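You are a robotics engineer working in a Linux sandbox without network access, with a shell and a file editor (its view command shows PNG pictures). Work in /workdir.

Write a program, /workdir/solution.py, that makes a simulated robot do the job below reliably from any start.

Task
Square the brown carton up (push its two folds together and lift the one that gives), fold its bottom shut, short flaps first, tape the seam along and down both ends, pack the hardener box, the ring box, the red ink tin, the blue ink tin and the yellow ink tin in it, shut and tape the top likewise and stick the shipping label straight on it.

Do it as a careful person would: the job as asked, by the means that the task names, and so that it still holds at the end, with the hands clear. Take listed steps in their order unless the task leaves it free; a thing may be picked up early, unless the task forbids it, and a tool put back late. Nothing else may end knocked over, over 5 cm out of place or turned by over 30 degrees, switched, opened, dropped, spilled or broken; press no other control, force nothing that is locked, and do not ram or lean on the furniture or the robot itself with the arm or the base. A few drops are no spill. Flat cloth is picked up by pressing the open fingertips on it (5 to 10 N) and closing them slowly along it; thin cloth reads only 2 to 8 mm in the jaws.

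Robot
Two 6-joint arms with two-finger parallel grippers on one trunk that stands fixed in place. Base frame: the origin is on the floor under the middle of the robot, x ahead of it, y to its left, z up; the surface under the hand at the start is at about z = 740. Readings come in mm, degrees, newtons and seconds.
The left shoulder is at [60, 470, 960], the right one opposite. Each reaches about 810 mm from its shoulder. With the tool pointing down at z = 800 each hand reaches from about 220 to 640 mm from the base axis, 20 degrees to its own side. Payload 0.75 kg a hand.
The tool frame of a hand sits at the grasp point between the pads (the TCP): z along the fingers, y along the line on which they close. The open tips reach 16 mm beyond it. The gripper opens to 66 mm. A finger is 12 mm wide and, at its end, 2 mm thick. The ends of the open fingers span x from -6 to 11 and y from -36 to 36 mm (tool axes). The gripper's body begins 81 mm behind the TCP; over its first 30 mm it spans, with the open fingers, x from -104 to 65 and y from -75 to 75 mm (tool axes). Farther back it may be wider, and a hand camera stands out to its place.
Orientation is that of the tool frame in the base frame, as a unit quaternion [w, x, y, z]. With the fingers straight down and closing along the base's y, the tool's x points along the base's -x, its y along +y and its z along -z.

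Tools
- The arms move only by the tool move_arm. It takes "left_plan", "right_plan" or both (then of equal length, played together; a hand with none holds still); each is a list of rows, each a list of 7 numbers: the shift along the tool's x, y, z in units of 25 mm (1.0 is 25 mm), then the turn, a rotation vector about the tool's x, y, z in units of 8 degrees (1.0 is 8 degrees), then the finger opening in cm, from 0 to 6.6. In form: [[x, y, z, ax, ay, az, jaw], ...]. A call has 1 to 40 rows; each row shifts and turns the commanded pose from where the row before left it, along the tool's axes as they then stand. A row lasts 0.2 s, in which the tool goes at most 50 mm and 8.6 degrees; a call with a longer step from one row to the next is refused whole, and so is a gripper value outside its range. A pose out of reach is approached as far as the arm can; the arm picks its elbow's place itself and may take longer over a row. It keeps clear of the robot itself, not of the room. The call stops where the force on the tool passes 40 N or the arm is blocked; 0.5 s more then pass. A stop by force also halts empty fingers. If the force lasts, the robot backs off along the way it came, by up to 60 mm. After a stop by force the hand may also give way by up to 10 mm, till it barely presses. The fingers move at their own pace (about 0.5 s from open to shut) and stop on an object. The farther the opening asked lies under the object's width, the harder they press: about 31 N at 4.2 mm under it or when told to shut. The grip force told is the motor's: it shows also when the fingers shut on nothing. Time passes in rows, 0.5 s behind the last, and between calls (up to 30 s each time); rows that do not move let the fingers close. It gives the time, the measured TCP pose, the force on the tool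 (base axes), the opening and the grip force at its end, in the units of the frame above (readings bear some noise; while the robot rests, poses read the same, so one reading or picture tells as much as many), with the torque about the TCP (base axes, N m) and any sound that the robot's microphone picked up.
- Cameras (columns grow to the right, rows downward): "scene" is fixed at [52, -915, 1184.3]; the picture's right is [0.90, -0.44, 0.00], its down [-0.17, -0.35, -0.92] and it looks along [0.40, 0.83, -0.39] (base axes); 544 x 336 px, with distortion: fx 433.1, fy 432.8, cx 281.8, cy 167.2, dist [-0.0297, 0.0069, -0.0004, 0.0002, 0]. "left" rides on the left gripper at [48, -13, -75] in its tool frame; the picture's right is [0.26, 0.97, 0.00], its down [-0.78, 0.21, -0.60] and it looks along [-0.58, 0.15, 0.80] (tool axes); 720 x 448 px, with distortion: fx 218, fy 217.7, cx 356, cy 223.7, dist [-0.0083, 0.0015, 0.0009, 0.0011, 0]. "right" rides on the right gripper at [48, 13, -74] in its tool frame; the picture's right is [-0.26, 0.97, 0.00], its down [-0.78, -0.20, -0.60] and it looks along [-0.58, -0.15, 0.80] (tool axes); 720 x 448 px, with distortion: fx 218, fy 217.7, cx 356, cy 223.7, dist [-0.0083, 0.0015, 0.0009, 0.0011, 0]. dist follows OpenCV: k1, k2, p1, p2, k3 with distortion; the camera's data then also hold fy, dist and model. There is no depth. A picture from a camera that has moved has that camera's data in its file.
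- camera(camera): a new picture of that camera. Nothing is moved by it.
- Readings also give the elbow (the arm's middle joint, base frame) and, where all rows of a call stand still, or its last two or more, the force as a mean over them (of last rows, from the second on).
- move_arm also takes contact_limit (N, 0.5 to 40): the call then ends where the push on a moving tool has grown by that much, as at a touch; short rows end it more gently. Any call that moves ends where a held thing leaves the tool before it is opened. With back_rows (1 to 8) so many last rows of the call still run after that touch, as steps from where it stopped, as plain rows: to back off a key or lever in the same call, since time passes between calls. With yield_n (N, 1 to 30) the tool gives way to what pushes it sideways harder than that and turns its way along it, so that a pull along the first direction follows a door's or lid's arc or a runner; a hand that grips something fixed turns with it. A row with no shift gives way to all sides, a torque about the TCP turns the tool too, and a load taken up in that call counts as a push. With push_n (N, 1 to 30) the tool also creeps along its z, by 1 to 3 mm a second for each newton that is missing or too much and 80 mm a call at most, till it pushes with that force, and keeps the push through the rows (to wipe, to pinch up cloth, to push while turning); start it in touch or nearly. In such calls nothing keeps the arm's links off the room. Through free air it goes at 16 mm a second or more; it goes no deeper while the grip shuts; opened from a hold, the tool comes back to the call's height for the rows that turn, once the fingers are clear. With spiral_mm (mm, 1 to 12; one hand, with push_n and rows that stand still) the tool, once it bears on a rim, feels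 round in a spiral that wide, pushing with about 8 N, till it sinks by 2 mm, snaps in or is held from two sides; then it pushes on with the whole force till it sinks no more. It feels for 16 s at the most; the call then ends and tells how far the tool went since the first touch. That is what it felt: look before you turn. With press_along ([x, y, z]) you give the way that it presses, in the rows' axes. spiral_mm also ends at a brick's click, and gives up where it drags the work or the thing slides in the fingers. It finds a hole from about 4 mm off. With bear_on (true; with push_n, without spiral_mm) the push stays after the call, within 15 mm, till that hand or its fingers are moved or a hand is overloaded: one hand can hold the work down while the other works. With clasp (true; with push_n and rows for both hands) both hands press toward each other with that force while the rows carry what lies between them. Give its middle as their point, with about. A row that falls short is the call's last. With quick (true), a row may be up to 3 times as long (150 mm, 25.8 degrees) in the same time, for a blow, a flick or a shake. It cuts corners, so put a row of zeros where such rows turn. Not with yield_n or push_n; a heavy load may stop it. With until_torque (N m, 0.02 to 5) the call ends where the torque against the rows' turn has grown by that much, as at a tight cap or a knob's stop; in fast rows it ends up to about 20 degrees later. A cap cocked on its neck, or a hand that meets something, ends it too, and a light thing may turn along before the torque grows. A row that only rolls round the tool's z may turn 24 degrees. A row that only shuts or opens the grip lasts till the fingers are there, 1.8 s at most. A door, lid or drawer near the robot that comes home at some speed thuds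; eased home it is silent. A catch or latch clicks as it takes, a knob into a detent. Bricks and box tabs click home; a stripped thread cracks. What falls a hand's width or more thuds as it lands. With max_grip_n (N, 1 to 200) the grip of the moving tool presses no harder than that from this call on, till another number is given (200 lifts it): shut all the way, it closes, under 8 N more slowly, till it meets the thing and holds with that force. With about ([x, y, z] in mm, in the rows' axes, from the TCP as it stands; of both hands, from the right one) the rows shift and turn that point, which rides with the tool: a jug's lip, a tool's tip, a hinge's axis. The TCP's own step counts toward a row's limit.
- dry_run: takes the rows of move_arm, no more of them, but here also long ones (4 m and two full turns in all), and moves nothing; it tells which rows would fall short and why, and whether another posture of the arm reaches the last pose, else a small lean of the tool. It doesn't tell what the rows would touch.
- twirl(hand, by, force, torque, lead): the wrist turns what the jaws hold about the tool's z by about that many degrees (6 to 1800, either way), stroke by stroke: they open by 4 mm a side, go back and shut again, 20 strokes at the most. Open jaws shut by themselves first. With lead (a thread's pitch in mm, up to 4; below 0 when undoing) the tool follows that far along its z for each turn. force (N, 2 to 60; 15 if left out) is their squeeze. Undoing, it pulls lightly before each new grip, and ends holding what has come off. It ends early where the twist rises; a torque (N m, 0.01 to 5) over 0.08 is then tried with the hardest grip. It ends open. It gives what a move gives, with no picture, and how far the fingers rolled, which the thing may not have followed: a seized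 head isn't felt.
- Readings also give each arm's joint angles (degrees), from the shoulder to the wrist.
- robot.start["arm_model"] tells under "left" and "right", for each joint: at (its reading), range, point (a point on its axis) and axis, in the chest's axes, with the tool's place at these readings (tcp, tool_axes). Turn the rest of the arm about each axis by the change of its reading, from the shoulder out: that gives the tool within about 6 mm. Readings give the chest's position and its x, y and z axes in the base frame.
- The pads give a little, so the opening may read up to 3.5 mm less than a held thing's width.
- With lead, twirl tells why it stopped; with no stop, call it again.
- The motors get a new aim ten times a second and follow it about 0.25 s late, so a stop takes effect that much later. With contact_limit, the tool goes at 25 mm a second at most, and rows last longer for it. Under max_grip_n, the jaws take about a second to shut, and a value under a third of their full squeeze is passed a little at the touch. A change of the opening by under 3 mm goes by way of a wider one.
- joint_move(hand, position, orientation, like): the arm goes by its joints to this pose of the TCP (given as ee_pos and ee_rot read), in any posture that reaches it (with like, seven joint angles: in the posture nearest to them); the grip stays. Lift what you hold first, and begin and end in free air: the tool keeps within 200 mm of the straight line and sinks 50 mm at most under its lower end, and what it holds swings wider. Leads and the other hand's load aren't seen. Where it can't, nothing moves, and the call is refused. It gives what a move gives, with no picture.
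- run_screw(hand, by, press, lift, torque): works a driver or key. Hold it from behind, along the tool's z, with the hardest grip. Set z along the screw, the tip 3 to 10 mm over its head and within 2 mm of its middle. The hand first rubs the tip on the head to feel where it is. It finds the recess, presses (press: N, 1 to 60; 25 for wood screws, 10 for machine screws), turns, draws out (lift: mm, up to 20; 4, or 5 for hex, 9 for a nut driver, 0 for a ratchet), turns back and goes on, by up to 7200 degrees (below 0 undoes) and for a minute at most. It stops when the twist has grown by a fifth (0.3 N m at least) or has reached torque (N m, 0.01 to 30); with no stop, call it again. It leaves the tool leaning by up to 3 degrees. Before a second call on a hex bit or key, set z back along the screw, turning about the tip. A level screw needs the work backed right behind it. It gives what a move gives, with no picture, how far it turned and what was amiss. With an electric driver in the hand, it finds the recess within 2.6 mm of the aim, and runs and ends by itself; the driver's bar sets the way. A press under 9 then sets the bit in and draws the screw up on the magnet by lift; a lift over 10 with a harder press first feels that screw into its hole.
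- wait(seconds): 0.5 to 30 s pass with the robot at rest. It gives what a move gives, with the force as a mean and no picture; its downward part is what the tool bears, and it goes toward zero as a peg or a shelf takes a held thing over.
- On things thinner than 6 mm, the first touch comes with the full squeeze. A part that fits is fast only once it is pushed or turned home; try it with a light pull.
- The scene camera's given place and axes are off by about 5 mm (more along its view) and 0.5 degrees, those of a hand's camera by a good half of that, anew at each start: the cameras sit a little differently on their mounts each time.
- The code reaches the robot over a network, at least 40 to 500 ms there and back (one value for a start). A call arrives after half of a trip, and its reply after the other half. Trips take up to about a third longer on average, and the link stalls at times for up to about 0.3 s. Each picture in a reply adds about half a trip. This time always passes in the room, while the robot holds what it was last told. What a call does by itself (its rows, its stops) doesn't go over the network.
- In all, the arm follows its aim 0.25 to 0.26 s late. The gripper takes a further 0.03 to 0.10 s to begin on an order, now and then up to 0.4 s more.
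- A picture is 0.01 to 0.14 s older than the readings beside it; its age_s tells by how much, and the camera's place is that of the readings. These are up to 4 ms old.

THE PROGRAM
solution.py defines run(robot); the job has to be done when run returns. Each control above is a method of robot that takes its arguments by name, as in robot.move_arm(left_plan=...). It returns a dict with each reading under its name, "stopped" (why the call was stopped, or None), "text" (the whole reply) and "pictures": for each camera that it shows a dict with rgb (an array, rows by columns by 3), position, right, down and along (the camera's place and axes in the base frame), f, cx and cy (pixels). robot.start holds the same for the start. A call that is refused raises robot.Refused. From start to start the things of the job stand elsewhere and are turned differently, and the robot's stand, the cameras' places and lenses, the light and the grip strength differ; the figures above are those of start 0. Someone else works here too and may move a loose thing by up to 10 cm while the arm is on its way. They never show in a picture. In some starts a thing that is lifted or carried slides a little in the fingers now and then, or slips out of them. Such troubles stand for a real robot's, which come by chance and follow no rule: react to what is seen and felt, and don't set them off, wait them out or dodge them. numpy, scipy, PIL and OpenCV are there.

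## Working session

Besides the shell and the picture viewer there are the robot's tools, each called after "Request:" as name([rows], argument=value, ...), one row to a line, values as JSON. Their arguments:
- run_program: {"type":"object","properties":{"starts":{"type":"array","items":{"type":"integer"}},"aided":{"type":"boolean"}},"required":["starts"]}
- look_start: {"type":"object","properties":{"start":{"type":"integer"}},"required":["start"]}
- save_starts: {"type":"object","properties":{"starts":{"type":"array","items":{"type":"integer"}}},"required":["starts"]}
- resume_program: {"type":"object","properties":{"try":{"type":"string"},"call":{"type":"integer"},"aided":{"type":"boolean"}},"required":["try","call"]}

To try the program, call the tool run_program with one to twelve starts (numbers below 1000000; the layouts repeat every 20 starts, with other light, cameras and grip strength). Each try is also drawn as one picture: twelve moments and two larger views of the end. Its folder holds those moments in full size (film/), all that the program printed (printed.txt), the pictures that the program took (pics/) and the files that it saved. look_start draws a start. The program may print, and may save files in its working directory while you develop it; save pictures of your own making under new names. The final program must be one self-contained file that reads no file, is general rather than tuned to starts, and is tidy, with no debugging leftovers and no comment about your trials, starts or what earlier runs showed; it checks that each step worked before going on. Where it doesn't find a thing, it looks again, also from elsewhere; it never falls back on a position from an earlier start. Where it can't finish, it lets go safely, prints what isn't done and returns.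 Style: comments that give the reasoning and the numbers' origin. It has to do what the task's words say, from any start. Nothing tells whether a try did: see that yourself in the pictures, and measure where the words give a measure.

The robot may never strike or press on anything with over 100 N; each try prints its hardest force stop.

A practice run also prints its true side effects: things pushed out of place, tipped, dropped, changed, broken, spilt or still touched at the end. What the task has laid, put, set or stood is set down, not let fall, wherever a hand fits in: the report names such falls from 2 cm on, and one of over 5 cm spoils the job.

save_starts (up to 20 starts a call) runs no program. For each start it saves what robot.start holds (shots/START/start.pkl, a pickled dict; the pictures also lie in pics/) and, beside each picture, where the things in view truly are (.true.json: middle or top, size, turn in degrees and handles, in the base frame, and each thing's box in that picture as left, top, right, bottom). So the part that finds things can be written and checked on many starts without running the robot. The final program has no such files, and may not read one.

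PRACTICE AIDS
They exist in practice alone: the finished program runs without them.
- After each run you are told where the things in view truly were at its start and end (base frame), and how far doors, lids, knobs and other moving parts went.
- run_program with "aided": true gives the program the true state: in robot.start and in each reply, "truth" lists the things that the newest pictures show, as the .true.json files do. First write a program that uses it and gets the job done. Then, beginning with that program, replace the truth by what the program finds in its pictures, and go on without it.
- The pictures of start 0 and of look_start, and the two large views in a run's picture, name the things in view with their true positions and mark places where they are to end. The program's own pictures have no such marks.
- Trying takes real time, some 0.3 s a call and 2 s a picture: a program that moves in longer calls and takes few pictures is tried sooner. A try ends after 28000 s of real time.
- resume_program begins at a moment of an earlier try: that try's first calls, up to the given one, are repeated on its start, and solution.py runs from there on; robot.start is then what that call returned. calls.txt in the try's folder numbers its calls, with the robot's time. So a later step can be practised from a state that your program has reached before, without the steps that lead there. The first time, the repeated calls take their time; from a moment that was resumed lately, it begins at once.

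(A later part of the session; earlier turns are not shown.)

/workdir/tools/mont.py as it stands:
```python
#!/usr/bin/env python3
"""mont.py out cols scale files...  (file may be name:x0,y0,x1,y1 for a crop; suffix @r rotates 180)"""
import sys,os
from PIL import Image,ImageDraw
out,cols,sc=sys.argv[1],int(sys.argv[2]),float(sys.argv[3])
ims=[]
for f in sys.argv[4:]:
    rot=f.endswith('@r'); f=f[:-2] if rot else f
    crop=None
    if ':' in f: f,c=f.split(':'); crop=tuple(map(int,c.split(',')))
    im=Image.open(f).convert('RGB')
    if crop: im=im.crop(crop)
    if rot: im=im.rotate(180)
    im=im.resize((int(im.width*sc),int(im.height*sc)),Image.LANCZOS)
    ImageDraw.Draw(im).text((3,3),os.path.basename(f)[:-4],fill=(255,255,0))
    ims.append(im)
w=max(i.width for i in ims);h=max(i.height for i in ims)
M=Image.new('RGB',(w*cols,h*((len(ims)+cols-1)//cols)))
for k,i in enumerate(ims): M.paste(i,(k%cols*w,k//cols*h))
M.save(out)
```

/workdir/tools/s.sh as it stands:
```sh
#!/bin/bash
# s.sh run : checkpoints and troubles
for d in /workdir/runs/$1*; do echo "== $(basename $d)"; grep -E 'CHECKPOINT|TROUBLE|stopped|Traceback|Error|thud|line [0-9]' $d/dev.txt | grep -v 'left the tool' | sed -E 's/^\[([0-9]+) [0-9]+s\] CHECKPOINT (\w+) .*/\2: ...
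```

```bash
cd /workdir && cat src/k_turn.py
```

```text
# ----------------------------------------------------------------------------------------------
# Turning the carton: it is too wide for the jaws, so both hands clasp it by opposite walls.
# ----------------------------------------------------------------------------------------------

CLASP = 8.0     # N; the empty carton weighs about 1
LIFT = 22.0     # the arms hang up to 10 mm low when stretched
# Of four fingertips only two might bear, and the carton would swing about them. Three all bear.
CLASP_JAWS = {"left": 0.0, "right": OPEN}


def on_wall(carton, k, roll, lean):
    """The fingertips on the middle of a wall. They hold up to a lean of 35 degrees."""
    corner = HEEL if lean > 0 else TOE
    tool = touching((PAD - corner)[0] * Z, axes(-X * cos(lean) - Z * sin(lean), -Z), corner)
    return carton.wall(k) @ Pose(R=rot_x(roll)) @ tool


def tilt_of(carton, axis):
    """Its place, and by how much it is turned from upright about one of its own level axes."""
    yaw = wrap(atan2(*(carton.pose.R @ axis)[1::-1]) - atan2(*axis[1::-1]))
    return vec(*carton.pose.p[:2], yaw), rotvec(rot_z(-yaw) @ carton.pose.R) @ axis


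def turning(carton, start, tilt, axis, place):
    """The carton at even stages of a turn about one of its axes that ends upright at a place.
    On the way it swerves from the robot's stand."""
    stages = []
    for part in np.linspace(0, 1, max(round(abs(tilt) / 15), 4) + 1):
        stage = carton.at(*(start + part * (place - start)), rot(axis, (1 - part) * tilt), LIFT)
        while 0 < part < 1 and gap_of_blocks(stage.blocks, [STAND_BLOCK]) < 20:
            stage.pose = stage.pose.moved(4 * X)
        stages.append(stage)
    return stages


def clasp_options(bench, arm, k, stages, rolls, leans):
    """Room, roll, first and last lean, and joint angles for one hand to take a wall through stages."""
    blocks, options = bench.blocks(bench.carton), []
    stages = stages[::len(stages) // 6 + 1]
    for roll, (first, last) in product(rolls, leans):
        poses = [on_wall(stage, k, roll, lean) for stage, lean in zip(stages, np.linspace(first, last, len(stages)))]
        before, after = (poses[i].moved(25 * stages[i].wall(k).R[:, 0] - LIFT * Z) for i in (0, -1))
        room, q = ease(arm, [before, *poses, after], blocks, CLASP_JAWS[arm.side])
        options.append((min(room, 20) - abs(roll) / 30 - (abs(first) + abs(last)) / 20, roll, first, last, q))
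    return options


def turn_plan(bench, stages, walls, rolls, leans):
    """The room for a turn, the stages, and each hand's wall and way to clasp it."""
    gap = gap_of_blocks([part for stage in [*stages[1:], stages[-1].at(*stages[-1].place)] for part in stage.blocks],
                        [STAND_BLOCK, *bench.blocks(bench.carton)])
    if gap < 0:
        return gap - 50, stages, None
    clasps = {side: (k, *roomiest(clasp_options(bench, bench.rig.arms[side], k, stages, rolls, leans)))
              for side, k in walls.items()}
    return min(gap, *(clasp[1] for clasp in clasps.values())), stages, clasps


def sight_turned(bench, axis):
    """If the carton has slipped in the clasp, it lies tipped about the same axis."""
    carton = bench.carton

    def tipped(numbers):
        return carton.but(shear=numbers[4]).at(*numbers[:3], rot(axis, numbers[3]))

    try:
        bench.sight_standing()
    except Trouble:
        tilts = (90, 60) if axis is X else (90, -90, 180)
        bench.sight_carton(tipped, [[*carton.place, tilt, 0] for tilt in tilts], [30, 30, 8, 6, 5])


def turn_over(bench, axis, stages, clasps):
    """Gives whether the carton then stands upright."""
    rig, ways, outward, start = bench.rig, {}, {}, {}
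    for side, (k, _, roll, first, last, q) in clasps.items():
        way = [Press(on_wall(stage, k, roll, lean), -CLASP * stage.wall(k).R[:, 0])
               for stage, lean in zip(stages, np.linspace(first, last, len(stages)))]
        ways[side] = [Press(way[0].moved(-LIFT * Z), way[0].force), *way,
                      Press(way[-1].moved(-LIFT * Z), way[-1].force)]
        outward[side] = stages[-1].wall(k).R[:, 0]
        start[side] = q - rig.arms[side].error(q)
        rig.grip(rig.arms[side], CLASP_JAWS[side])
    travel(rig, bench.blocks(), **start)
    if not bench.carton_stayed():
        return False
    rig.move(step=10, **{side: way[0].moved(-1.5 * way[0].force) for side, way in ways.items()})
    rig.settle(rig.left, rig.right)
    rig.move(step=5, **{side: [way[0].moved(0), way[0]] for side, way in ways.items()})
    tell("clasp")
    rig.move(step=15, turn=4, **{side: way[1:-1] for side, way in ways.items()})
    tell("over")
    rig.move(step=4, **{side: [way[-1], way[-1].moved(0), way[-1].moved(25 * outward[side])]
                        for side, way in ways.items()})
    bench.carton = stages[-1].at(*stages[-1].place)
    note("place", (bench.carton.place,))
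    sight_turned(bench, axis)
    return abs(tilt_of(bench.carton, axis)[1]) < 1


def move_carton(bench, place):
    """Carry the standing carton to a place."""
    for _ in range(3):
        stages = turning(bench.carton, bench.carton.place, 0, Y, place)
        plans = [turn_plan(bench, stages, walls, range(-60, 61, 15), [(20, 20), (33, 33)])
                 for walls in (FLANK_OF, END_OF)]
        if turn_over(bench, Y, *best(plans, "move the carton", -3)):
            return


def stand_on_end(bench):
    """Roll the squared carton on to its top flaps, so that its bottom is up."""
    carton, options = bench.carton.but(shear=0.0), []
    next_place = taping_place(bench, carton)
    for place in product((320, 350, 380, 405), (-95, -75, -50), (-72, -62)):
        standing = carton.at(*place)
        room = min(footing(bench, standing), pinch_plan(bench, [standing, carton.at(*next_place)])[0])
        options.append((room - np.linalg.norm(place - vec(350, -70, -66)) / 15, place))
    for _ in range(4):
        plans = []
        for room, place in sorted(options, reverse=True)[:8]:
            plan = turn_plan(bench, turning(carton, *tilt_of(bench.carton, X), X, place), END_OF,
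                             range(-75, 76, 15), [(lean, lean) for lean in (18, 25, 31)])
            plans.append((min(room, plan[0]) + room / 10, *plan[1:]))
        if turn_over(bench, X, *best(plans, "stand the carton on end", -3)):
            return
    raise Trouble("the carton could not be stood on end")
```

```bash
cd /workdir && tools/s.sh 098_start90; echo; cat runs/098_start90/printed.txt | tail -20; cat src/h_survey.py | sed -n 150,267p
```

```text
== 098_start90
survey:25 clear:90 square:113 [182 386s] TROUBLE line  sight_turned sight_standing sight_carton done stand_on_end turn_over sight_turned sight_carton Trouble: the carton does not stand as it should [207 462s] TROUBLE line  done stand_on_end turn_over carton_stayed sight_carton Trouble: the carton does not stand as it should [216 504s] TROUBLE line  done stand_on_end turn_over travel follow Trouble: an arm was stopped on its way (out of reach) [222 517s] TROUBLE line  done stand_on_end turn_over travel follow Trouble: an arm was stopped on its way (out of reach) [229 531s] TROUBLE line  done stand_on_end turn_over travel follow Trouble: an arm was stopped on its way (out of reach) [251 569s] TROUBLE line  done stand_on_end turn_over carton_stayed sight_carton Trouble: the carton does not stand as it should 
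07:00:13

Trouble: the carton does not stand as it should.
Trouble: the carton does not stand as it should.
Trouble: an arm was stopped on its way (out of reach).
Trouble: an arm was stopped on its way (out of reach).
Trouble: an arm was stopped on its way (out of reach).
Trouble: the carton does not stand as it should.
NOT DONE stood
            pose = touching(target - (distance - nearer) * way, R, arm.eye.p)
            room, q = ease(arm, [pose], blocks, held=arm.held, others=others)
            cost = (abs(swerve) + 2 * abs(tilt) + nearer / 2 + spin % 180 / 3 + np.abs(q - arm.q).max() / 5) / 20
            options.append((min(room, 20) - cost, q))
        return best(options, "look", -10)[0]

    def view_from(self, arm, target, azimuth, lean, distance):
        others = balls_of(self.rig.right if arm is self.rig.left else self.rig.left)
        travel(self.rig, self.blocks(), **{arm.side: self.viewpoint(arm, target, azimuth, lean, distance, others)})
        return self.rig.look(arm.side)

    def find(self, thing, **area):
        """Look for a thing from several sides, round where it was last seen."""
        middle = thing.blocks[0][0].p
        arm = self.rig.left if middle[1] > -50 else self.rig.right
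        area = area or dict(x=(middle[0] - 220, middle[0] + 220), y=(middle[1] - 300, middle[1] + 300))
        views, found = [self.rig.look("scene")] if arm is self.rig.right else [], []
        if arm.held is None:
            arm.jaw = OPEN
        for swerve, lean in ((0, 30), (70, 30), (-70, 30), (0, 5), (140, 20)):
            with suppress(Trouble):
                views.append(self.view_from(arm, middle, homeward(arm, middle) + swerve, lean, 380))
                pose, agreement = thing.sought(views, self.blocks(thing), **area)
                note("find", (agreement, pose))
                found.append((agreement, pose))
                if agreement > thing.sure:
                    break
                if agreement > 0.35:
                    thing.pose = pose
                    middle = thing.blocks[0][0].p
        if roomiest(found[-3:])[0] < min(thing.sure, 0.5):
            raise Trouble(f"the {thing.name} was not found")
        thing.pose = roomiest(found[-3:])[1]

    def stayed(self, thing, views, within=8.0):
        """Bring a thing's pose up to date from close by. False if it is not where it was."""
        before = thing.pose
        pose, agreement = thing.fitted(views, before, self.blocks(thing))
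        note(thing.name, (agreement, pose.p - before.p))
        if agreement < 0.4:
            self.find(thing)
            return False
        thing.pose = pose
        return np.linalg.norm(pose.p - before.p) < within and abs(wrap(pose.yaw - before.yaw)) < within

    def views_round(self, target, swerves=(0, 40), lean=40, distance=400):
        """Pictures of a point from all three cameras, the hands' so far round from their shoulders.
        A hand that holds the tape gun stays where it is."""
        rig, ends = self.rig, {}
        others = balls_of(rig.right) if rig.right.load else None
        for arm, swerve in zip(rig.arms.values(), swerves):
            if not arm.load:
                ends[arm.side] = self.viewpoint(arm, target, homeward(arm, target) + swerve, lean, distance, others)
                others = balls_of(arm, ends[arm.side])
        travel(rig, self.blocks(), **ends)
        for arm in rig.arms.values():
            if arm.held is None and arm.jaw < OPEN:
                rig.grip(arm, OPEN)
        return [rig.look(camera) for camera in rig.mounts]

    def sight_carton(self, model, starts, spread, views=()):
        """Find the numbers, near one of the starts, for which model(numbers) is the carton as it
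        now stands. Unless the given views show that, the hands go and look, and the place where they
        see most card is tried too: the first two numbers shift the carton."""
        def solids(numbers):
            return [corners(part) for part in model(numbers).blocks]

        self.carton = model(starts[0])
        blocks = [STAND_BLOCK, *self.blocks(self.carton)]
        for swerves in (None, (0, 40), (-40, 80))[not views:]:
            if swerves:
                views = [*views, *self.views_round(self.carton.pose.p, swerves)]
                plan = Plan(views, "card", self.carton.pose.p[2], x=(130, 620), y=(-450, 450), blocks=blocks)
                middle = np.median(plan.points[plan.image > plan.image.max() - 0.4], axis=0)
                starts = [*starts, starts[-1] + np.pad((middle - model(starts[-1]).pose.p)[:2], (0, len(spread) - 2))]
            for rough, start in product((False, True), starts):
                guess = cover_best(views, "taped card", solids, start, 3 * np.array(spread)) if rough else start
                numbers, agreement = fit(lambda numbers: [(views, "taped card", solids(numbers))],
                                         guess, spread, blocks)
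                note("carton", (agreement, numbers))
                if agreement > 0.62:
                    self.carton = model(numbers)
                    return numbers
        raise Trouble("the carton does not stand as it should")

    def sight_standing(self, flaps=(3, 3, 3, 3), views=()):
        """Bring the standing carton up to date; `flaps` is how uncertain its upper flaps' angles are."""
        carton = self.carton

        def model(numbers):
            return carton.but(pose=Pose((*numbers[:2], carton.pose.p[2]), rot_z(numbers[2])),
                              shear=numbers[3], upper=numbers[4:])

        self.sight_carton(model, [[*carton.place, carton.shear, *carton.upper]], [20, 20, 8, 4, *flaps], views)
        tell("seen")
        return self.carton

    def carton_stayed(self, views=None):
        """A last look before the carton is touched, good to about 5 mm. False, with the carton
        found anew, if it is not where it was."""
        carton, views = self.carton, views or [self.rig.look(camera) for camera in self.rig.mounts]
        if isinstance(carton, Thing):
            return self.stayed(carton, views, within=13)

        def model(numbers):
            return carton.but(pose=carton.pose.moved([*numbers[:2], 0]).turned(rot_z(numbers[2])))

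        def parts(numbers):
            return [(views, "taped card", [corners(part) for part in model(numbers).blocks])]

        blocks = [STAND_BLOCK, *self.blocks(carton)]
        numbers, agreement = fit(parts, np.zeros(3), [10, 10, 4], blocks, reaches=(15, 9, 5, 4))
        note("carton still", (agreement, numbers))
        if agreement > 0.45 and np.linalg.norm(numbers * (1, 1, 2)) < 8 or self.false_alarm:
            self.false_alarm = False
            return True
        self.false_alarm = np.linalg.norm(self.sight_carton(model, [np.zeros(3)], [30, 30, 8])) < 6
        return False
```

View /workdir/runs/098_start90/film.png

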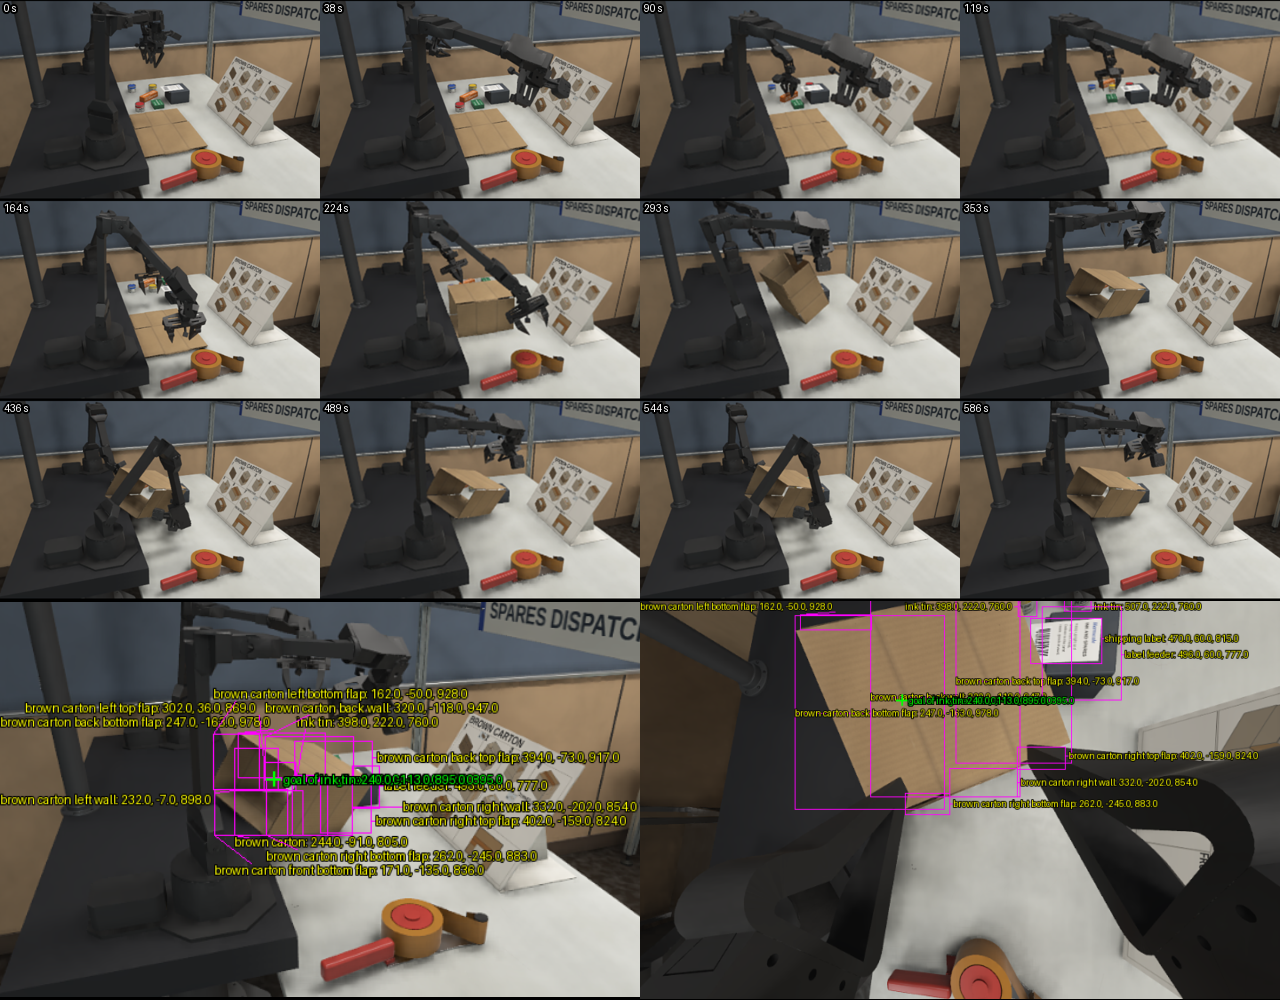

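```bash
cd /workdir && awk -F'[][ ]' '$2>=108 && $2<=185' runs/098_start90/dev.txt | cut -c1-230 | head -150; ls runs/098_start90 | head -100 | tr '\n' ' '; ls runs/098_start90/film
```

```text
[108 201s] over: L err[-1.7  1.8  2.7] F[ 2. -2. -2.] w66 R err[ 6.2 -7.9  2.4] F[-5. -9. 11.] w66
[109 206s]  . look 18.85 [65.  0. 98.  2. 42. -3.]
[109 206s]  . look 19.59 [ -10.  -16.  115.   40.   88. -102.]
[113 209s]  . carton 0.86 [ 330. -174.  -90.   91.]
[113 209s] squared: L err[1.7 1.8 1.5] F[ 1.  0. -2.] w66 R err[-5.  -5.1 -2.9] F[ 4. -1.  1.] w66
[113 209s] CHECKPOINT square wall=268
[113 209s]  . tape the carton 24.49 [355. -90. -28.]
[113 209s]  . stand the carton on end 9.66
[123 231s]  . carton still 0.53 [ 0.3 -0.6 -2.1]
[127 237s] clasp: L err[2.1 0.1 0.4] F[-1.  9.  2.] w0 R err[0.3 0.  0.4] F[ -1. -10.   4.] w66
[128 243s] over: L err[ 0.3 -1.8  7.2] F[-2.  4.  4.] w0 R err[-0.9 -2.2 -3.4] F[ -3. -10.   4.] w66
[129 247s]  . place [320. -95. -72.]
[129 247s]  . look 18.93 [ 63. -15. 105.   2.  50.  -4.]
[129 247s]  . look 18.25 [ 10. -15. 103.  40.  89.  94.]
[138 263s]  . carton 0.13 [320. -83. -72.  -1.   1.  -0.   1.   1.]
[138 263s]  . carton 0.19 [ 290. -105.  -73.    2.   -0.    0.   -2.   -2.]
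[138 263s]  . carton 0.23 [312. -84. -75.  -6.  11.   2.  25. -24.]
[138 263s]  . carton 0.22 [311. -84. -75.  -6.  14.   6.  25. -23.]
[138 263s]  . look 19.31 [ 33.  15.  69.  38.  83. -72.]
[138 263s]  . look 18.39 [ 9. -4. 92. 40. 95. 87.]
[142 273s]  . carton 0.17 [323. -91. -70.   1.  -1.   0.   0.   1.]
[142 273s]  . carton 0.16 [ 291. -104.  -73.    2.   -0.   -0.   -1.    1.]
[142 273s]  . carton 0.08 [348. 221. -71.   1.  -0.   0.  -0.  -0.]
[142 273s]  . carton 0.23 [321. -88. -73.  -3.  17.  -2.  27. -29.]
[142 273s]  . carton 0.23 [322. -87. -73.  -2.  15.  -4.  26. -29.]
[142 273s]  . carton 0.23 [321. -86. -74.  -0.  19.   2.  37. -30.]
[142 273s]  . look 19.32 [ 63. -14. 113.   3.  41.  -4.]
[142 273s]  . look 19.81 [ 10. -14. 111.  40.  82.  89.]
[146 293s]  . carton 0.15 [303. -96. -73.  95.   3.]
[146 293s]  . carton 0.16 [ 315. -100.  -73.   55.   -3.]
[146 293s]  . carton 0.04 [331. 220. -76.  60.  -0.]
[146 293s]  . carton 0.86 [326. -95. -73.  29.   0.]
[146 293s]  . stand the carton on end 7.88
[156 317s]  . carton still 0.55 [ 0.7  0.9 -0. ]
[159 322s] clasp: L err[0.  1.  0.8] F[-4. 11.  1.] w0 R err[-1.7  0.6 -1.4] F[ 7. -8. -1.] w66
[160 324s] over: L err[ 0.1 -0.7  4.3] F[-3.  4.  3.] w0 R err[-0.4 -1.9 -1.1] F[-1. -8.  4.] w66
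[161 328s]  . place [320. -50. -62.]
[161 328s]  . look 19.06 [ 60. -22. 111.   3.  51.  -4.]
[161 328s]  . look 18.34 [18. -9. 98. 40. 85. 98.]
[170 343s]  . carton 0.08 [312. -59. -57.  -0.  -0.   0.  -0.  -0.]
[170 343s]  . carton 0.15 [ 276. -122.  -57.   -1.   -1.   -1.    0.    1.]
[170 343s]  . carton 0.25 [278. -87. -64.  -9.  58.  42. -16. -16.]
[170 343s]  . carton 0.29 [279. -80. -64.  -8.  55.  45. -12. -18.]
[170 343s]  . look 19.28 [ 29.   8.  79.  39.  83. -76.]
[170 343s]  . look 18.38 [17.  1. 86. 40. 93. 91.]
[174 352s]  . carton 0.10 [308. -53. -56.  -1.   0.   0.   0.   0.]
[174 352s]  . carton 0.10 [ 272. -115.  -58.    1.    1.   -0.    0.    0.]
[174 352s]  . carton 0.06 [316.  25. -63.   1.   1.   0.  -0.  -0.]
[174 352s]  . carton 0.27 [286. -92. -53. -18.  54.  36. -12. -18.]
[174 352s]  . carton 0.24 [285. -96. -53. -19.  46.  34. -11. -15.]
[174 352s]  . carton 0.25 [291. -85. -53. -19.  42.  39.  -1. -26.]
[174 352s]  . look 19.28 [ 60. -22. 120.   3.  42.  -5.]
[174 352s]  . look 19.80 [ 18.  -9. 106.  40.  78.  92.]
[178 372s]  . carton 0.07 [335. -35. -65.  94.  -3.]
[178 372s]  . carton 0.16 [325. -41. -63.  62.   2.]
[178 372s]  . carton 0.25 [279. -72. -58.  58.   1.]
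[178 372s]  . carton 0.42 [277. -99. -54.  72.   2.]
[178 372s]  . carton 0.42 [276. -99. -54.  72.   3.]
[178 372s]  . carton 0.43 [276. -99. -54.  72.   3.]
[178 372s]  . look 19.23 [ 29.   8.  87.  40.  76. -82.]
[178 372s]  . look 18.38 [17.  2. 94. 40. 87. 85.]
[182 386s]  . carton 0.09 [335. -45. -64.  95.   1.]
[182 386s]  . carton 0.18 [300. -64. -61.  65.   4.]
[182 386s]  . carton 0.24 [279. -77. -57.  60.  -2.]
[182 386s]  . carton 0.05 [337. 168. -64.  59.   0.]
[182 386s]  . carton 0.36 [ 276. -101.  -52.   71.    2.]
[182 386s]  . carton 0.36 [ 276. -101.  -52.   70.    2.]
[182 386s]  . carton 0.35 [ 277. -103.  -51.   70.    4.]
[182 386s]  . carton 0.42 [271. -92. -53.  71.  -5.]
[182 386s] TROUBLE line  sight_turned sight_standing sight_carton done stand_on_end turn_over sight_turned sight_carton <run_path>.Trouble: the carton does not stand as it should
[184 412s]  . tape the carton 24.49 [355. -90. -28.]
[184 412s]  . stand the carton on end 2.16
c002_left.png c003_right.png c005_left.png c006_right.png c008_left.png c009_right.png c011_left.png c012_right.png c014_left.png c015_right.png c017_left.png c018_right.png c020_left.png c021_right.png c023_left.png c024_right.png c025_scene.png c027_left.png c029_left.png c034_left.png c044_left.png c047_left.png c054_left.png c066_left.png c068_left.png c072_left.png c074_left.png c077_left.png c082_left.png c092_left.png c093_right.png c094_scene.png c111_left.png c112_right.png c113_scene.png c121_left.png c122_right.png c123_scene.png c136_left.png c137_right.png c138_scene.png c140_left.png c141_right.png c142_scene.png c144_left.png c145_right.png c146_scene.png c154_left.png c155_right.png c156_scene.png c168_left.png c169_right.png c170_scene.png c172_left.png c173_right.png c174_scene.png c176_left.png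 c177_right.png c178_scene.png c180_left.png c181_right.png c182_scene.png c192_left.png c193_right.png c194_scene.png c201_left.png c202_right.png c203_scene.png c205_left.png c206_right.png c207_scene.png c236_left.png c237_right.png c238_scene.png c245_left.png c246_right.png c247_scene.png c249_left.png c250_right.png c251_scene.png calls.txt ck_clear.pkl ck_square.pkl ck_survey.pkl dev.txt film film.png log.pkl pics printed.txt solution.py 00_0s.png
01_38s.png
02_90s.png
03_119s.png
04_164s.png
05_224s.png
06_293s.png
07_353s.png
08_436s.png
09_489s.png
10_544s.png
11_586s.png
```

```bash
cd /workdir && R=runs/098_start90; python3 tools/mont.py tmp/m.png 3 0.85 $R/c123_scene.png $R/c138_scene.png $R/c156_scene.png $R/c136_left.png $R/c137_right.png $R/c141_right.png $R/c154_left.png $R/c155_right.png $R/c170_scene.png; cat src/e_carton.py; grep -n "STAND" src/*.py | head -30
```

```text
# ----------------------------------------------------------------------------------------------
# The carton, squared up
# ----------------------------------------------------------------------------------------------

BOARD = 3.5
HALF_LENGTH, HALF_WIDTH = 113.5, 83.5       # to the walls' outer faces
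SHORT_HINGE, LONG_HINGE = 46.5, 50.5        # from the middle to the flaps' creases
HALF_HEIGHT = LONG_HINGE + BOARD / 2        # to the outer face of a shut end
FLAP = 80.0
ENDS, FLANKS = (0, 1), (2, 3)               # its walls, facing +x, -x, +y and -y
END_OF = {"left": 1, "right": 0}            # the walls on each hand's side
FLANK_OF = {"left": 2, "right": 3}


class Carton:
    """Its frame sits in its middle, x along its length and z toward the end that is worked on.
    The angles of that end's flaps are `upper` (0 open, 90 shut); `shear` turns the end walls."""

    name = "carton"

    def __init__(self, pose, upper=(0, 0, 0, 0), lower=(0, 0, 0, 0), shear=0.0):
        self.pose, self.upper, self.lower, self.shear = pose, np.array(upper, float), lower, shear

    def but(self, **changes):
        return Carton(**{**vars(self), **changes})

    def wall(self, k):
        """A frame in the middle of a wall, x pointing outward."""
        if k in ENDS:
            inner_face = Pose((HALF_LENGTH - BOARD) * heading(180 * k), rot_z(180 * k + self.shear))
        else:
            inner_face = Pose((HALF_WIDTH - BOARD) * heading(180 * k + 90 + self.shear), rot_z(180 * k + 90))
        return self.pose @ inner_face @ Pose(BOARD / 2 * X)

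    def flap(self, k, angle, upper=True):
        """A frame in the middle of a flap's crease: x out of its outer face, z toward its edge."""
        hinge = SHORT_HINGE if k in ENDS else LONG_HINGE
        return self.wall(k) @ Pose(R=rot_x(0 if upper else 180)) @ Pose(hinge * Z, rot_y(-angle))

    def wall_block(self, k):
        half, high = (HALF_WIDTH - 2, SHORT_HINGE) if k in ENDS else (HALF_LENGTH - 2, LONG_HINGE)
        return block(self.wall(k), (-BOARD / 2, BOARD / 2), (-half, half), (-high, high))

    def flap_block(self, k, upper=True):
        half = 76.5 if k in ENDS else 106.5
        frame = self.flap(k, (self.upper if upper else self.lower)[k], upper)
        return block(frame, (-BOARD / 2, BOARD / 2), (-half, half), (0, FLAP))

    @property
    def blocks(self):
        return [part for k in range(4) for part in (self.wall_block(k), self.flap_block(k), self.flap_block(k, False))]

    @property
    def rim(self):
        return [part for k in range(4) for part in (self.wall_block(k), self.flap_block(k))]

    @property
    def place(self):
        return vec(*self.pose.p[:2], self.pose.yaw)

    def at(self, x, y, yaw, tilt=np.eye(3), above=0.0):
        """The same carton at another place, with its lowest point on or above the table."""
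        turned = self.but(pose=Pose((x, y, 0), rot_z(yaw) @ tilt))
        lowest = min(pose.p[2] - np.abs(pose.R[2]) @ half for pose, half in turned.blocks)
        return turned.but(pose=turned.pose.moved((TABLE + above - lowest) * Z))


def on_table(x, y, yaw, height=0.0):
    return Pose((x, y, TABLE + height), rot_z(yaw))


def lying(x, y, yaw, angle):
    """The carton on its front wall, whose middle is at x, y, with the end walls raised by an angle."""
    r = HALF_WIDTH - BOARD
    return Carton(on_table(x, y, yaw) @ Pose((r * cos(angle), 0, BOARD + r * sin(angle)), rot_x(90)), shear=angle - 90)
src/d_room.py:14:STAND_BLOCK = block(Pose(), (-300, 170), (-700, 700), (500, 833))
src/d_room.py:15:ROBOT_BLOCKS = [STAND_BLOCK, *(block(Pose(at), (-45, 45), (-45, 45), (-130, 0)) for at in SHOULDER.values())]
src/f_fit.py:164:                      * ~hidden(view.pose.p, self.points, [STAND_BLOCK, *blocks]))
src/g_things.py:72:        numbers, agreement = fit(parts, np.zeros(free.sum()), spread[free], [STAND_BLOCK, *blocks], **options)
src/h_survey.py:55:    numbers, agreement = fit(parts, np.r_[place, np.zeros(48)], spread, [STAND_BLOCK],
src/h_survey.py:71:                     [*plan.points[near, left, :2], 0], [20, 20, 2], [STAND_BLOCK], reaches=(25, 12, 6))
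src/h_survey.py:218:        blocks = [STAND_BLOCK, *self.blocks(self.carton)]
src/h_survey.py:260:        blocks = [STAND_BLOCK, *self.blocks(carton)]
src/j_square.py:33:    room = min(gap_of_blocks(swept, [STAND_BLOCK, *blocks]),
src/k_turn.py:32:        while 0 < part < 1 and gap_of_blocks(stage.blocks, [STAND_BLOCK]) < 20:
src/k_turn.py:53:                        [STAND_BLOCK, *bench.blocks(bench.carton)])
src/l_flaps.py:13:    return min(gap_of_blocks(carton.blocks, [STAND_BLOCK, *bench.blocks(bench.carton)]),
```

View /workdir/tmp/m.png

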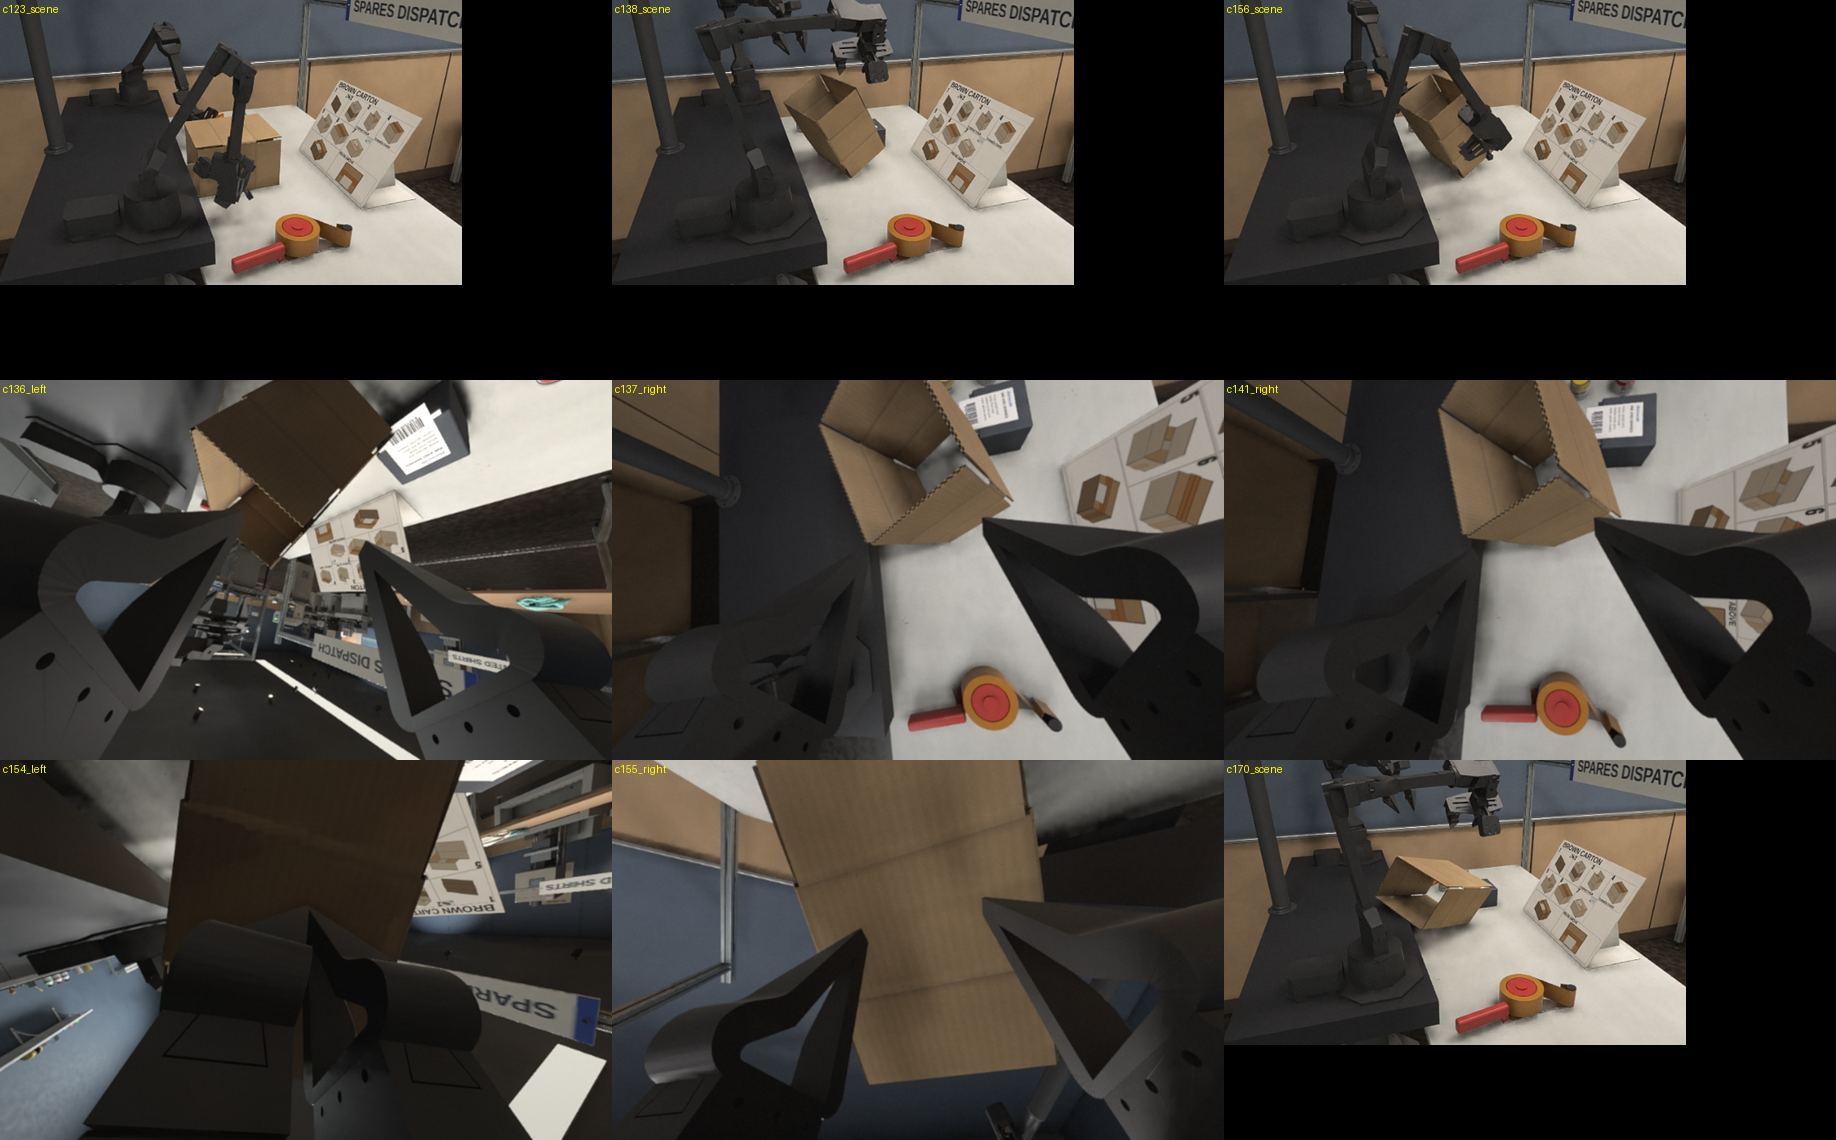

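```bash
cd /workdir && grep -n "turning(\|turn_plan(\|move_carton(\|turn_over(" src/*.py; cat src/j_square.py; cat tools/lib.py
```

```text
src/k_turn.py:26:def turning(carton, start, tilt, axis, place):
src/k_turn.py:50:def turn_plan(bench, stages, walls, rolls, leans):
src/k_turn.py:75:def turn_over(bench, axis, stages, clasps):
src/k_turn.py:103:def move_carton(bench, place):
src/k_turn.py:106:        stages = turning(bench.carton, bench.carton.place, 0, Y, place)
src/k_turn.py:107:        plans = [turn_plan(bench, stages, walls, range(-60, 61, 15), [(20, 20), (33, 33)])
src/k_turn.py:109:        if turn_over(bench, Y, *best(plans, "move the carton", -3)):
src/k_turn.py:124:            plan = turn_plan(bench, turning(carton, *tilt_of(bench.carton, X), X, place), END_OF,
src/k_turn.py:127:        if turn_over(bench, X, *best(plans, "stand the carton on end", -3)):
src/n_pack.py:101:            plan = turn_plan(bench, turning(carton, start, tilt, Y, place), FLANK_OF,
src/n_pack.py:104:        if turn_over(bench, Y, *best(plans, "turn the carton upright", -5)):
src/n_pack.py:169:        move_carton(bench, *best(packing_places(bench), "pack the carton", -4))
src/o_label.py:151:            move_carton(bench, taping_place(bench, bench.carton))
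src/p_job.py:30:                move_carton(bench, taping_place(bench, bench.carton))


# ----------------------------------------------------------------------------------------------
# Squaring the carton up. Places are given in the flat carton's frame.
# ----------------------------------------------------------------------------------------------

# The way up: the end walls' angle, the push along the diagonal between the folds and the push
# down the right wall (N), and the leans of the left and of the right hand. The diagonal's lever
# grows with the angle, so its push falls off. The push down the wall, well over the joints'
# friction, keeps the fingertips in the crease. The left hand leans away from the rising wall.
RISE = np.array([(2, 24, 0, 19, 18), (7, 23, 0, 19, 18), (13, 17, 0, 20, 18), (20, 10, 3, 22, 18),
                 (30, 7, 5, 24, 18), (38, 5.4, 6, 26, 17.5), (45, 4, 7, 28, 17), (60, 3, 9, 32, 15),
                 (72, 2.5, 10, 36, 13), (80, 2, 10, 40, 10), (88, 1.5, 10, 48, 8)])
# The four creases spring back by 45 degrees, so they are bent that far past square.
FOLDED, OVERBENT = 2.0, 135.0


def at_left_fold(flat, lean):
    """The toe stands on the table. At a lean of 19 degrees the heel is then as high as the crease."""
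    return flat @ touching(vec(-110, 0, (TOE - HEEL)[0] * sin(lean)), attitude(lean, 180, 180), HEEL)


def at_right_fold(flat, angle):
    """The heel on the crease. In the flat carton the push has a lever of only 3.2 mm, and each
    millimetre that a fingertip is off its crease takes half a millimetre from that."""
    lean = np.interp(angle, RISE[:, 0], RISE[:, 4])
    return flat @ touching(vec(110 + 160 * cos(angle), 0, BOARD + 160 * sin(angle)), attitude(lean, 0, 0), HEEL)


def squaring_room(bench, flat):
    rig, blocks = bench.rig, bench.blocks(bench.carton)
    swept = [part for angle in (FOLDED, OVERBENT) for part in lying(*flat.p[:2], flat.yaw, angle).blocks]
    room = min(gap_of_blocks(swept, [STAND_BLOCK, *blocks]),
               bench.inset(flat.p) - 70, bench.inset(flat @ (160 * X)) - 70)
    if room < 0:
        return room
    return min(room, ease(rig.left, [at_left_fold(flat, lean) for lean in RISE[[0, -1], 3]], blocks)[0],
               ease(rig.right, [at_right_fold(flat, angle) for angle in (FOLDED, 80, OVERBENT)], blocks)[0])


def squaring_place(bench, now):
    """Where both hands have room for the whole move, best square to the robot and close by."""
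    options, places = [], product(range(300, 440, 20), range(-220, -50, 20), (-100, -90, -80))
    for flat in [now, *(on_table(*place) for place in places)]:
        way = np.hypot(np.linalg.norm(flat.p - now.p), flat.yaw - now.yaw)
        options.append((min(squaring_room(bench, flat), 22) - way / 25 + 4 * (flat is now), flat))
    return best(options, "square the carton up", -5)[0]


def drag_flat(bench, start, target, angle):
    """Slide the flat carton along with a hand on each half: fingertips grip better than the table.
    If it stands partly open, they press it flat again."""
    rig, blocks, height = bench.rig, bench.blocks(bench.carton), 160 * sin(angle - FOLDED)
    grips, above = {}, {}
    for arm, x, z in ((rig.left, -80, 8), (rig.right, 200, 12)):
        options = []
        for y, lean, spin in product((0, -40, 40), (5, 20, 33), (0, 180)):
            azimuth = homeward(arm, start @ vec(x, y, z)) - start.yaw
            grip = touching(vec(x, y, z), attitude(lean, azimuth, azimuth + spin))
            room, q = ease(arm, [(start @ grip).moved((70 + height) * Z), start @ grip, target @ grip], blocks)
            options.append((min(room, 25) - lean / 10 - abs(y) / 20 - spin / 100, grip, q))
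        grips[arm.side], above[arm.side] = best(options, "slide the carton along", -5)
    travel(rig, bench.blocks(), **above)
    if not bench.carton_stayed():
        return
    rig.move(step=12, **{side: [(start @ grip).moved(5 * Z), Press(start @ grip, -5 * Z)]
                         for side, grip in grips.items()})
    rig.work(limit=4, within=13, **{side: [Press(start.toward(target, part) @ grip, -5 * Z) for part in (0.3, 0.65, 1)]
                                    for side, grip in grips.items()})
    rig.move(step=12, **{arm.side: [arm.pose, arm.pose.moved((60 + height) * Z)] for arm in rig.arms.values()})
    if isinstance(bench.carton, Thing):
        bench.carton.pose = target
    else:
        sight_lying(bench, target, angle)


def rising(flat, angle, diagonal, downward, lean):
    """Both hands' goals for a line of RISE."""
    push = -diagonal * unit((220 + 160 * cos(angle), 0, 160 * sin(angle))) - downward * vec(cos(angle), 0, sin(angle))
    return (Press(at_left_fold(flat, lean), flat.R @ vec(-push[0], 0, -2 - diagonal / 7)),
            Press(at_right_fold(flat, angle), flat.R @ push))


def touch_crease(rig, crease, along):
    """The right heel comes up to its crease. The joints stick alike each time that they go the same
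    way, so if it is off, it goes that way again, lower or higher. Gives how much too high it is.
    Too high is the worse, since it may then slip over the fold."""
    arm = rig.right
    for _ in range(5):
        rig.move(right=[crease.moved(15 * along), Press(crease, -2 * along)], step=4)
        miss = (arm.pose @ HEEL - crease @ HEEL)[2]
        note("heel", (miss,))
        if -1.1 < miss < 0.6:
            break
        arm.bias += arm.joints_for(crease.moved(-0.7 * (miss + 0.2) * Z), arm.q) - arm.goal_q
    return miss


def raise_walls(rig, flat, angle, harder, higher):
    """From above the two folds: push them together, lift the right one and take it over.
    Gives how far above its crease the right heel was read to be."""
    along, left, right = flat.R[:, 0], rig.left, rig.right

    def follow(goals, step):
        """Gives how far apart the folds are then."""
        if goals and rig.move(*map(list, zip(*goals)), step=step):
            raise Trouble("the carton jams as it is opened")
        tell("rise", "scene")
        return np.linalg.norm(right.pose @ HEEL - left.pose @ HEEL)

    flat = flat.moved(higher * Z - 6 * along)       # the right hand shoves the carton against the left one
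    stop, beside = Press(at_left_fold(flat, 19), -2 * Z), at_right_fold(flat, angle).moved(13 * along)
    rig.move(stop.moved(15 * Z), beside.moved(15 * Z), step=15)
    rig.settle(left, right)
    rig.move(stop, beside, step=5)
    bias = right.bias.copy()
    height = higher + touch_crease(rig, at_right_fold(flat, angle), along)
    goals = [rising(flat, max(there, angle), diagonal + harder * (there < 10), downward, lean)
             for there, diagonal, downward, lean, _ in RISE[RISE[:, 0] > angle - 4]]
    apart, right.bias = follow(goals[:2], 3), bias
    closer = apart - follow(goals[2:6], 6)
    note("closer", (closer,))
    # By 38 degrees the folds come 19 mm closer. If not, the carton has risen whole, like a board.
    if closer < 8:
        follow([rising(flat, max(there, angle), 10, 0, 19) for there in (30, 20, 10, 0)], 6)
        rig.move([stop, stop.moved(60 * Z - 20 * along)], [beside, beside.moved(60 * Z)], step=8)
        return height
    follow(goals[6:], 6)
    # Pressed down with 10 N, the carton stays put without the left hand.
    stop, more = left.goal, -np.clip(10 - right.force[2], 0, 6) * Z
    rig.move(right=Press(right.goal, right.push + more))
    rig.move(left=stop.moved(6 * Z - 15 * along), step=4)
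    rig.move(left=stop.moved(130 * Z - 170 * along))
    tell("alone", "scene")
    rig.move(right=[Press(at_right_fold(flat, over), more - push * Z) for over, push in ((100, 10), (115, 7))], step=6)
    tell("115", "scene")
    rig.move(right=Press(at_right_fold(flat, OVERBENT), more - 4 * Z), step=3)
    rig.stay(right, 20)                     # held there, the creases set a little more
    tell("over", "scene")
    rig.move(right=[at_right_fold(flat, back).moved(up * Z) for back, up in ((120, 0), (105, 0), (95, 1), (88, 50))],
             step=8)
    return height


def as_it_lies(carton):
    """The frame under its front wall, and the angle of its end walls, which is seen to 2 degrees."""
    if isinstance(carton, Thing):
        return carton.pose, FOLDED
    angle = carton.shear + 90
    return on_table(*carton.wall(3).p[:2], carton.pose.yaw), angle if angle > FOLDED + 2.5 else FOLDED


def sight_lying(bench, flat, angle):
    bench.sight_carton(lambda numbers: lying(*numbers[:3], np.clip(numbers[3], FOLDED, 110)),
                       [[*flat.p[:2], flat.yaw, there] for there in (angle, 25)], [20, 25, 6, 25])


def square_up(bench):
    rig, harder, higher = bench.rig, 0, 0
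    if isinstance(bench.carton, Carton):
        sight_lying(bench, *as_it_lies(bench.carton))
    for _ in range(12):
        flat, angle = as_it_lies(bench.carton)
        if angle > 74:                      # the short flaps, folded in between the walls, do the rest
            return
        place = squaring_place(bench, flat)
        if place is not flat:
            drag_flat(bench, flat, place, angle)
            flat, angle = as_it_lies(bench.carton)
            if squaring_room(bench, flat) < 0:
                continue
        rig.left.jaw = rig.right.jaw = OPEN
        travel(rig, bench.blocks(), left=at_left_fold(flat, 22 + angle / 3).ahead(-90),
               right=at_right_fold(flat, angle).ahead(-80))
        if bench.carton_stayed():
            flat = as_it_lies(bench.carton)[0]
            bench.carton = lying(*flat.p[:2], flat.yaw, angle)
            height = raise_walls(rig, flat, angle, harder, higher)
            sight_lying(bench, flat, 85)
            tell("squared")
            # The heights read are good to a millimetre, so a further try errs the other way.
            harder, higher = min(harder + 3, 6), 1 if height < -0.2 else -1
    raise Trouble("the carton does not stay square")
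import pickle,sys,glob,json,os
for _f in sorted(glob.glob('/workdir/src/[a-y]_*.py')): exec(compile(open(_f).read(),_f,'exec'))
np.set_printoptions(precision=1,suppress=True,linewidth=200)
def load(run):
    d=pickle.load(open(run+'/log.pkl','rb'))
    return d['start'],d['log']
def pic(run,e):
    (c,p),=e['reply']['pictures'].items()
    return c,dict(p,rgb=cv2.imread(run+'/'+p['file'])[:,:,::-1])
def aims(st,L):
    """yield (entry, {side:(q,q_aim)}) for the move calls of a whole (not resumed) run"""
    A={s:forward(s,np.delete(st[s+'_joint angles'],2)) for s in SIDES}
    for e in L:
        if e['call']!='move_arm': continue
        r=e['reply'];o={}
        for s in SIDES:
            q=np.delete(r[s+'_joint angles'],2)
            for row in e['kw'].get(s+'_plan',[]): A[s]=A[s]@Pose(vec(*row[:3])*25,from_rotvec(vec(*row[3:6])*8))
            if r['stopped']: A[s]=forward(s,q)
            o[s]=(q,inverse(s,A[s],q))
        yield e,o
def survey_dir(s): return f'/workdir/runs/{40+s//10:03d}_start{s}'
def all_truth(st,L):
    T={}
    for r in [st]+[e['reply'] for e in L]:
        for t in r.get('truth',[]): T[(t['name'],tuple(t['centre'])) if t['name']=='ink tin' else t['name']]=t
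    return T
class _Still:
    def __init__(self,st): self.start=st
def views_of(run,rig=None,want=None):
    st,L=load(run); rig=rig or Rig(_Still(st)); out=[]
    for a in rig.arms.values(): a.read(st)
    for e in L:
        if e['call']=='camera':
            if want is None or e['n'] in want:
                c,p=pic(run,e); v=View(rig,c,p); v.n=e['n']; v.truth=e['reply'].get('truth'); out.append(v)
        elif 'left_joint angles' in e['reply']:
            for a in rig.arms.values(): a.read(e['reply']); a.jaw=a.width
    return rig,out,all_truth(st,L)
def grid(ims,cols):
    h=max(i.shape[0] for i in ims); w=max(i.shape[1] for i in ims); M=np.zeros((h*-(-len(ims)//cols),w*cols,3),np.uint8)
    for k,i in enumerate(ims): M[k//cols*h:k//cols*h+i.shape[0],k%cols*w:k%cols*w+i.shape[1]]=i if i.ndim==3 else i[...,None]
    return M
def show(ims,cols,sc=1,name='/workdir/tmp/m.png'):
    cv2.imwrite(name,cv2.resize(grid(ims,cols),None,fx=sc,fy=sc,interpolation=cv2.INTER_AREA)[:,:,::-1])
def calibrated(s):
    rig,V,T=views_of(survey_dir(s)); d=pickle.load(open(f'/workdir/tmp/cal{s}.pkl','rb')); rig.white=d['white']
    for k,a in rig.arms.items(): a.offsets,a.sag,b=d['cal'][k]; a.base=Pose(*b)
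    for k,m in d['mounts'].items(): rig.mounts[k]=Pose(*m)
    for v in V: v.place()
    return rig,V,T,d['flat']
def drawn(v,parts,blocks=(),reach=4,crop=None,z=2):
    im=cv2.resize(v.rgb,None,fx=z,fy=z,interpolation=cv2.INTER_CUBIC); allp=[]
    for paint,solids in parts:
        o=Outline(v,solids,paint,reach,blocks); at=v.project(o.points(np.vstack(solids)))
        for a,e,op,f in zip(at,o.edge,o.open,o.found):
            if op: cv2.circle(im,tuple(np.int32(np.round((a+.5)*z-.5))),1,(0,255,0) if f and np.linalg.norm(a-e)<2 else (255,0,255),-1); allp.append(a)
    if crop:
        c=np.mean(allp,0) if allp else vec(360,224); x=int(np.clip(c[0]-crop/2,0,v.width-crop)*z); y=int(np.clip(c[1]-crop/2,0,v.height-crop)*z)
        im=im[y:y+int(crop*z),x:x+int(crop*z)]
    return im
def state(path):
    g=globals(); src=open('/workdir/src/dev.py').read(); g['_pk']=pickle
    exec(src[src.index('def thaw'):src.index('def gauge')],g)
    return thaw(path)[1]
def seen(ck,run,want):
    D=state(ck); rig,V,T=views_of('/workdir/runs/'+run,D['rig'],want); return D,D['bench'],V
def unrolled(v,c):
    s,y=np.meshgrid(np.arange(-215,215.),np.arange(83,-84.,-1)); over=np.maximum(np.abs(s)-HALF_LENGTH,0)
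    P=c.pose@np.stack([np.clip(s,-HALF_LENGTH,HALF_LENGTH),y,HALF_HEIGHT-over],-1); N=np.where(over[...,None]>0,np.sign(s)[...,None]*X,Z)@c.pose.R.T
    im=sample(v.rgb,v.project(P))*(((v.pose.p-P)*N).sum(-1)>0)[...,None]; im=np.uint8(255*(im/255)**0.7)
    im[83,::4]=im[59,::8]=im[107,::8]=255
    for k in (-164,-114,114,164): im[::4,215+k]=255
    return im
```

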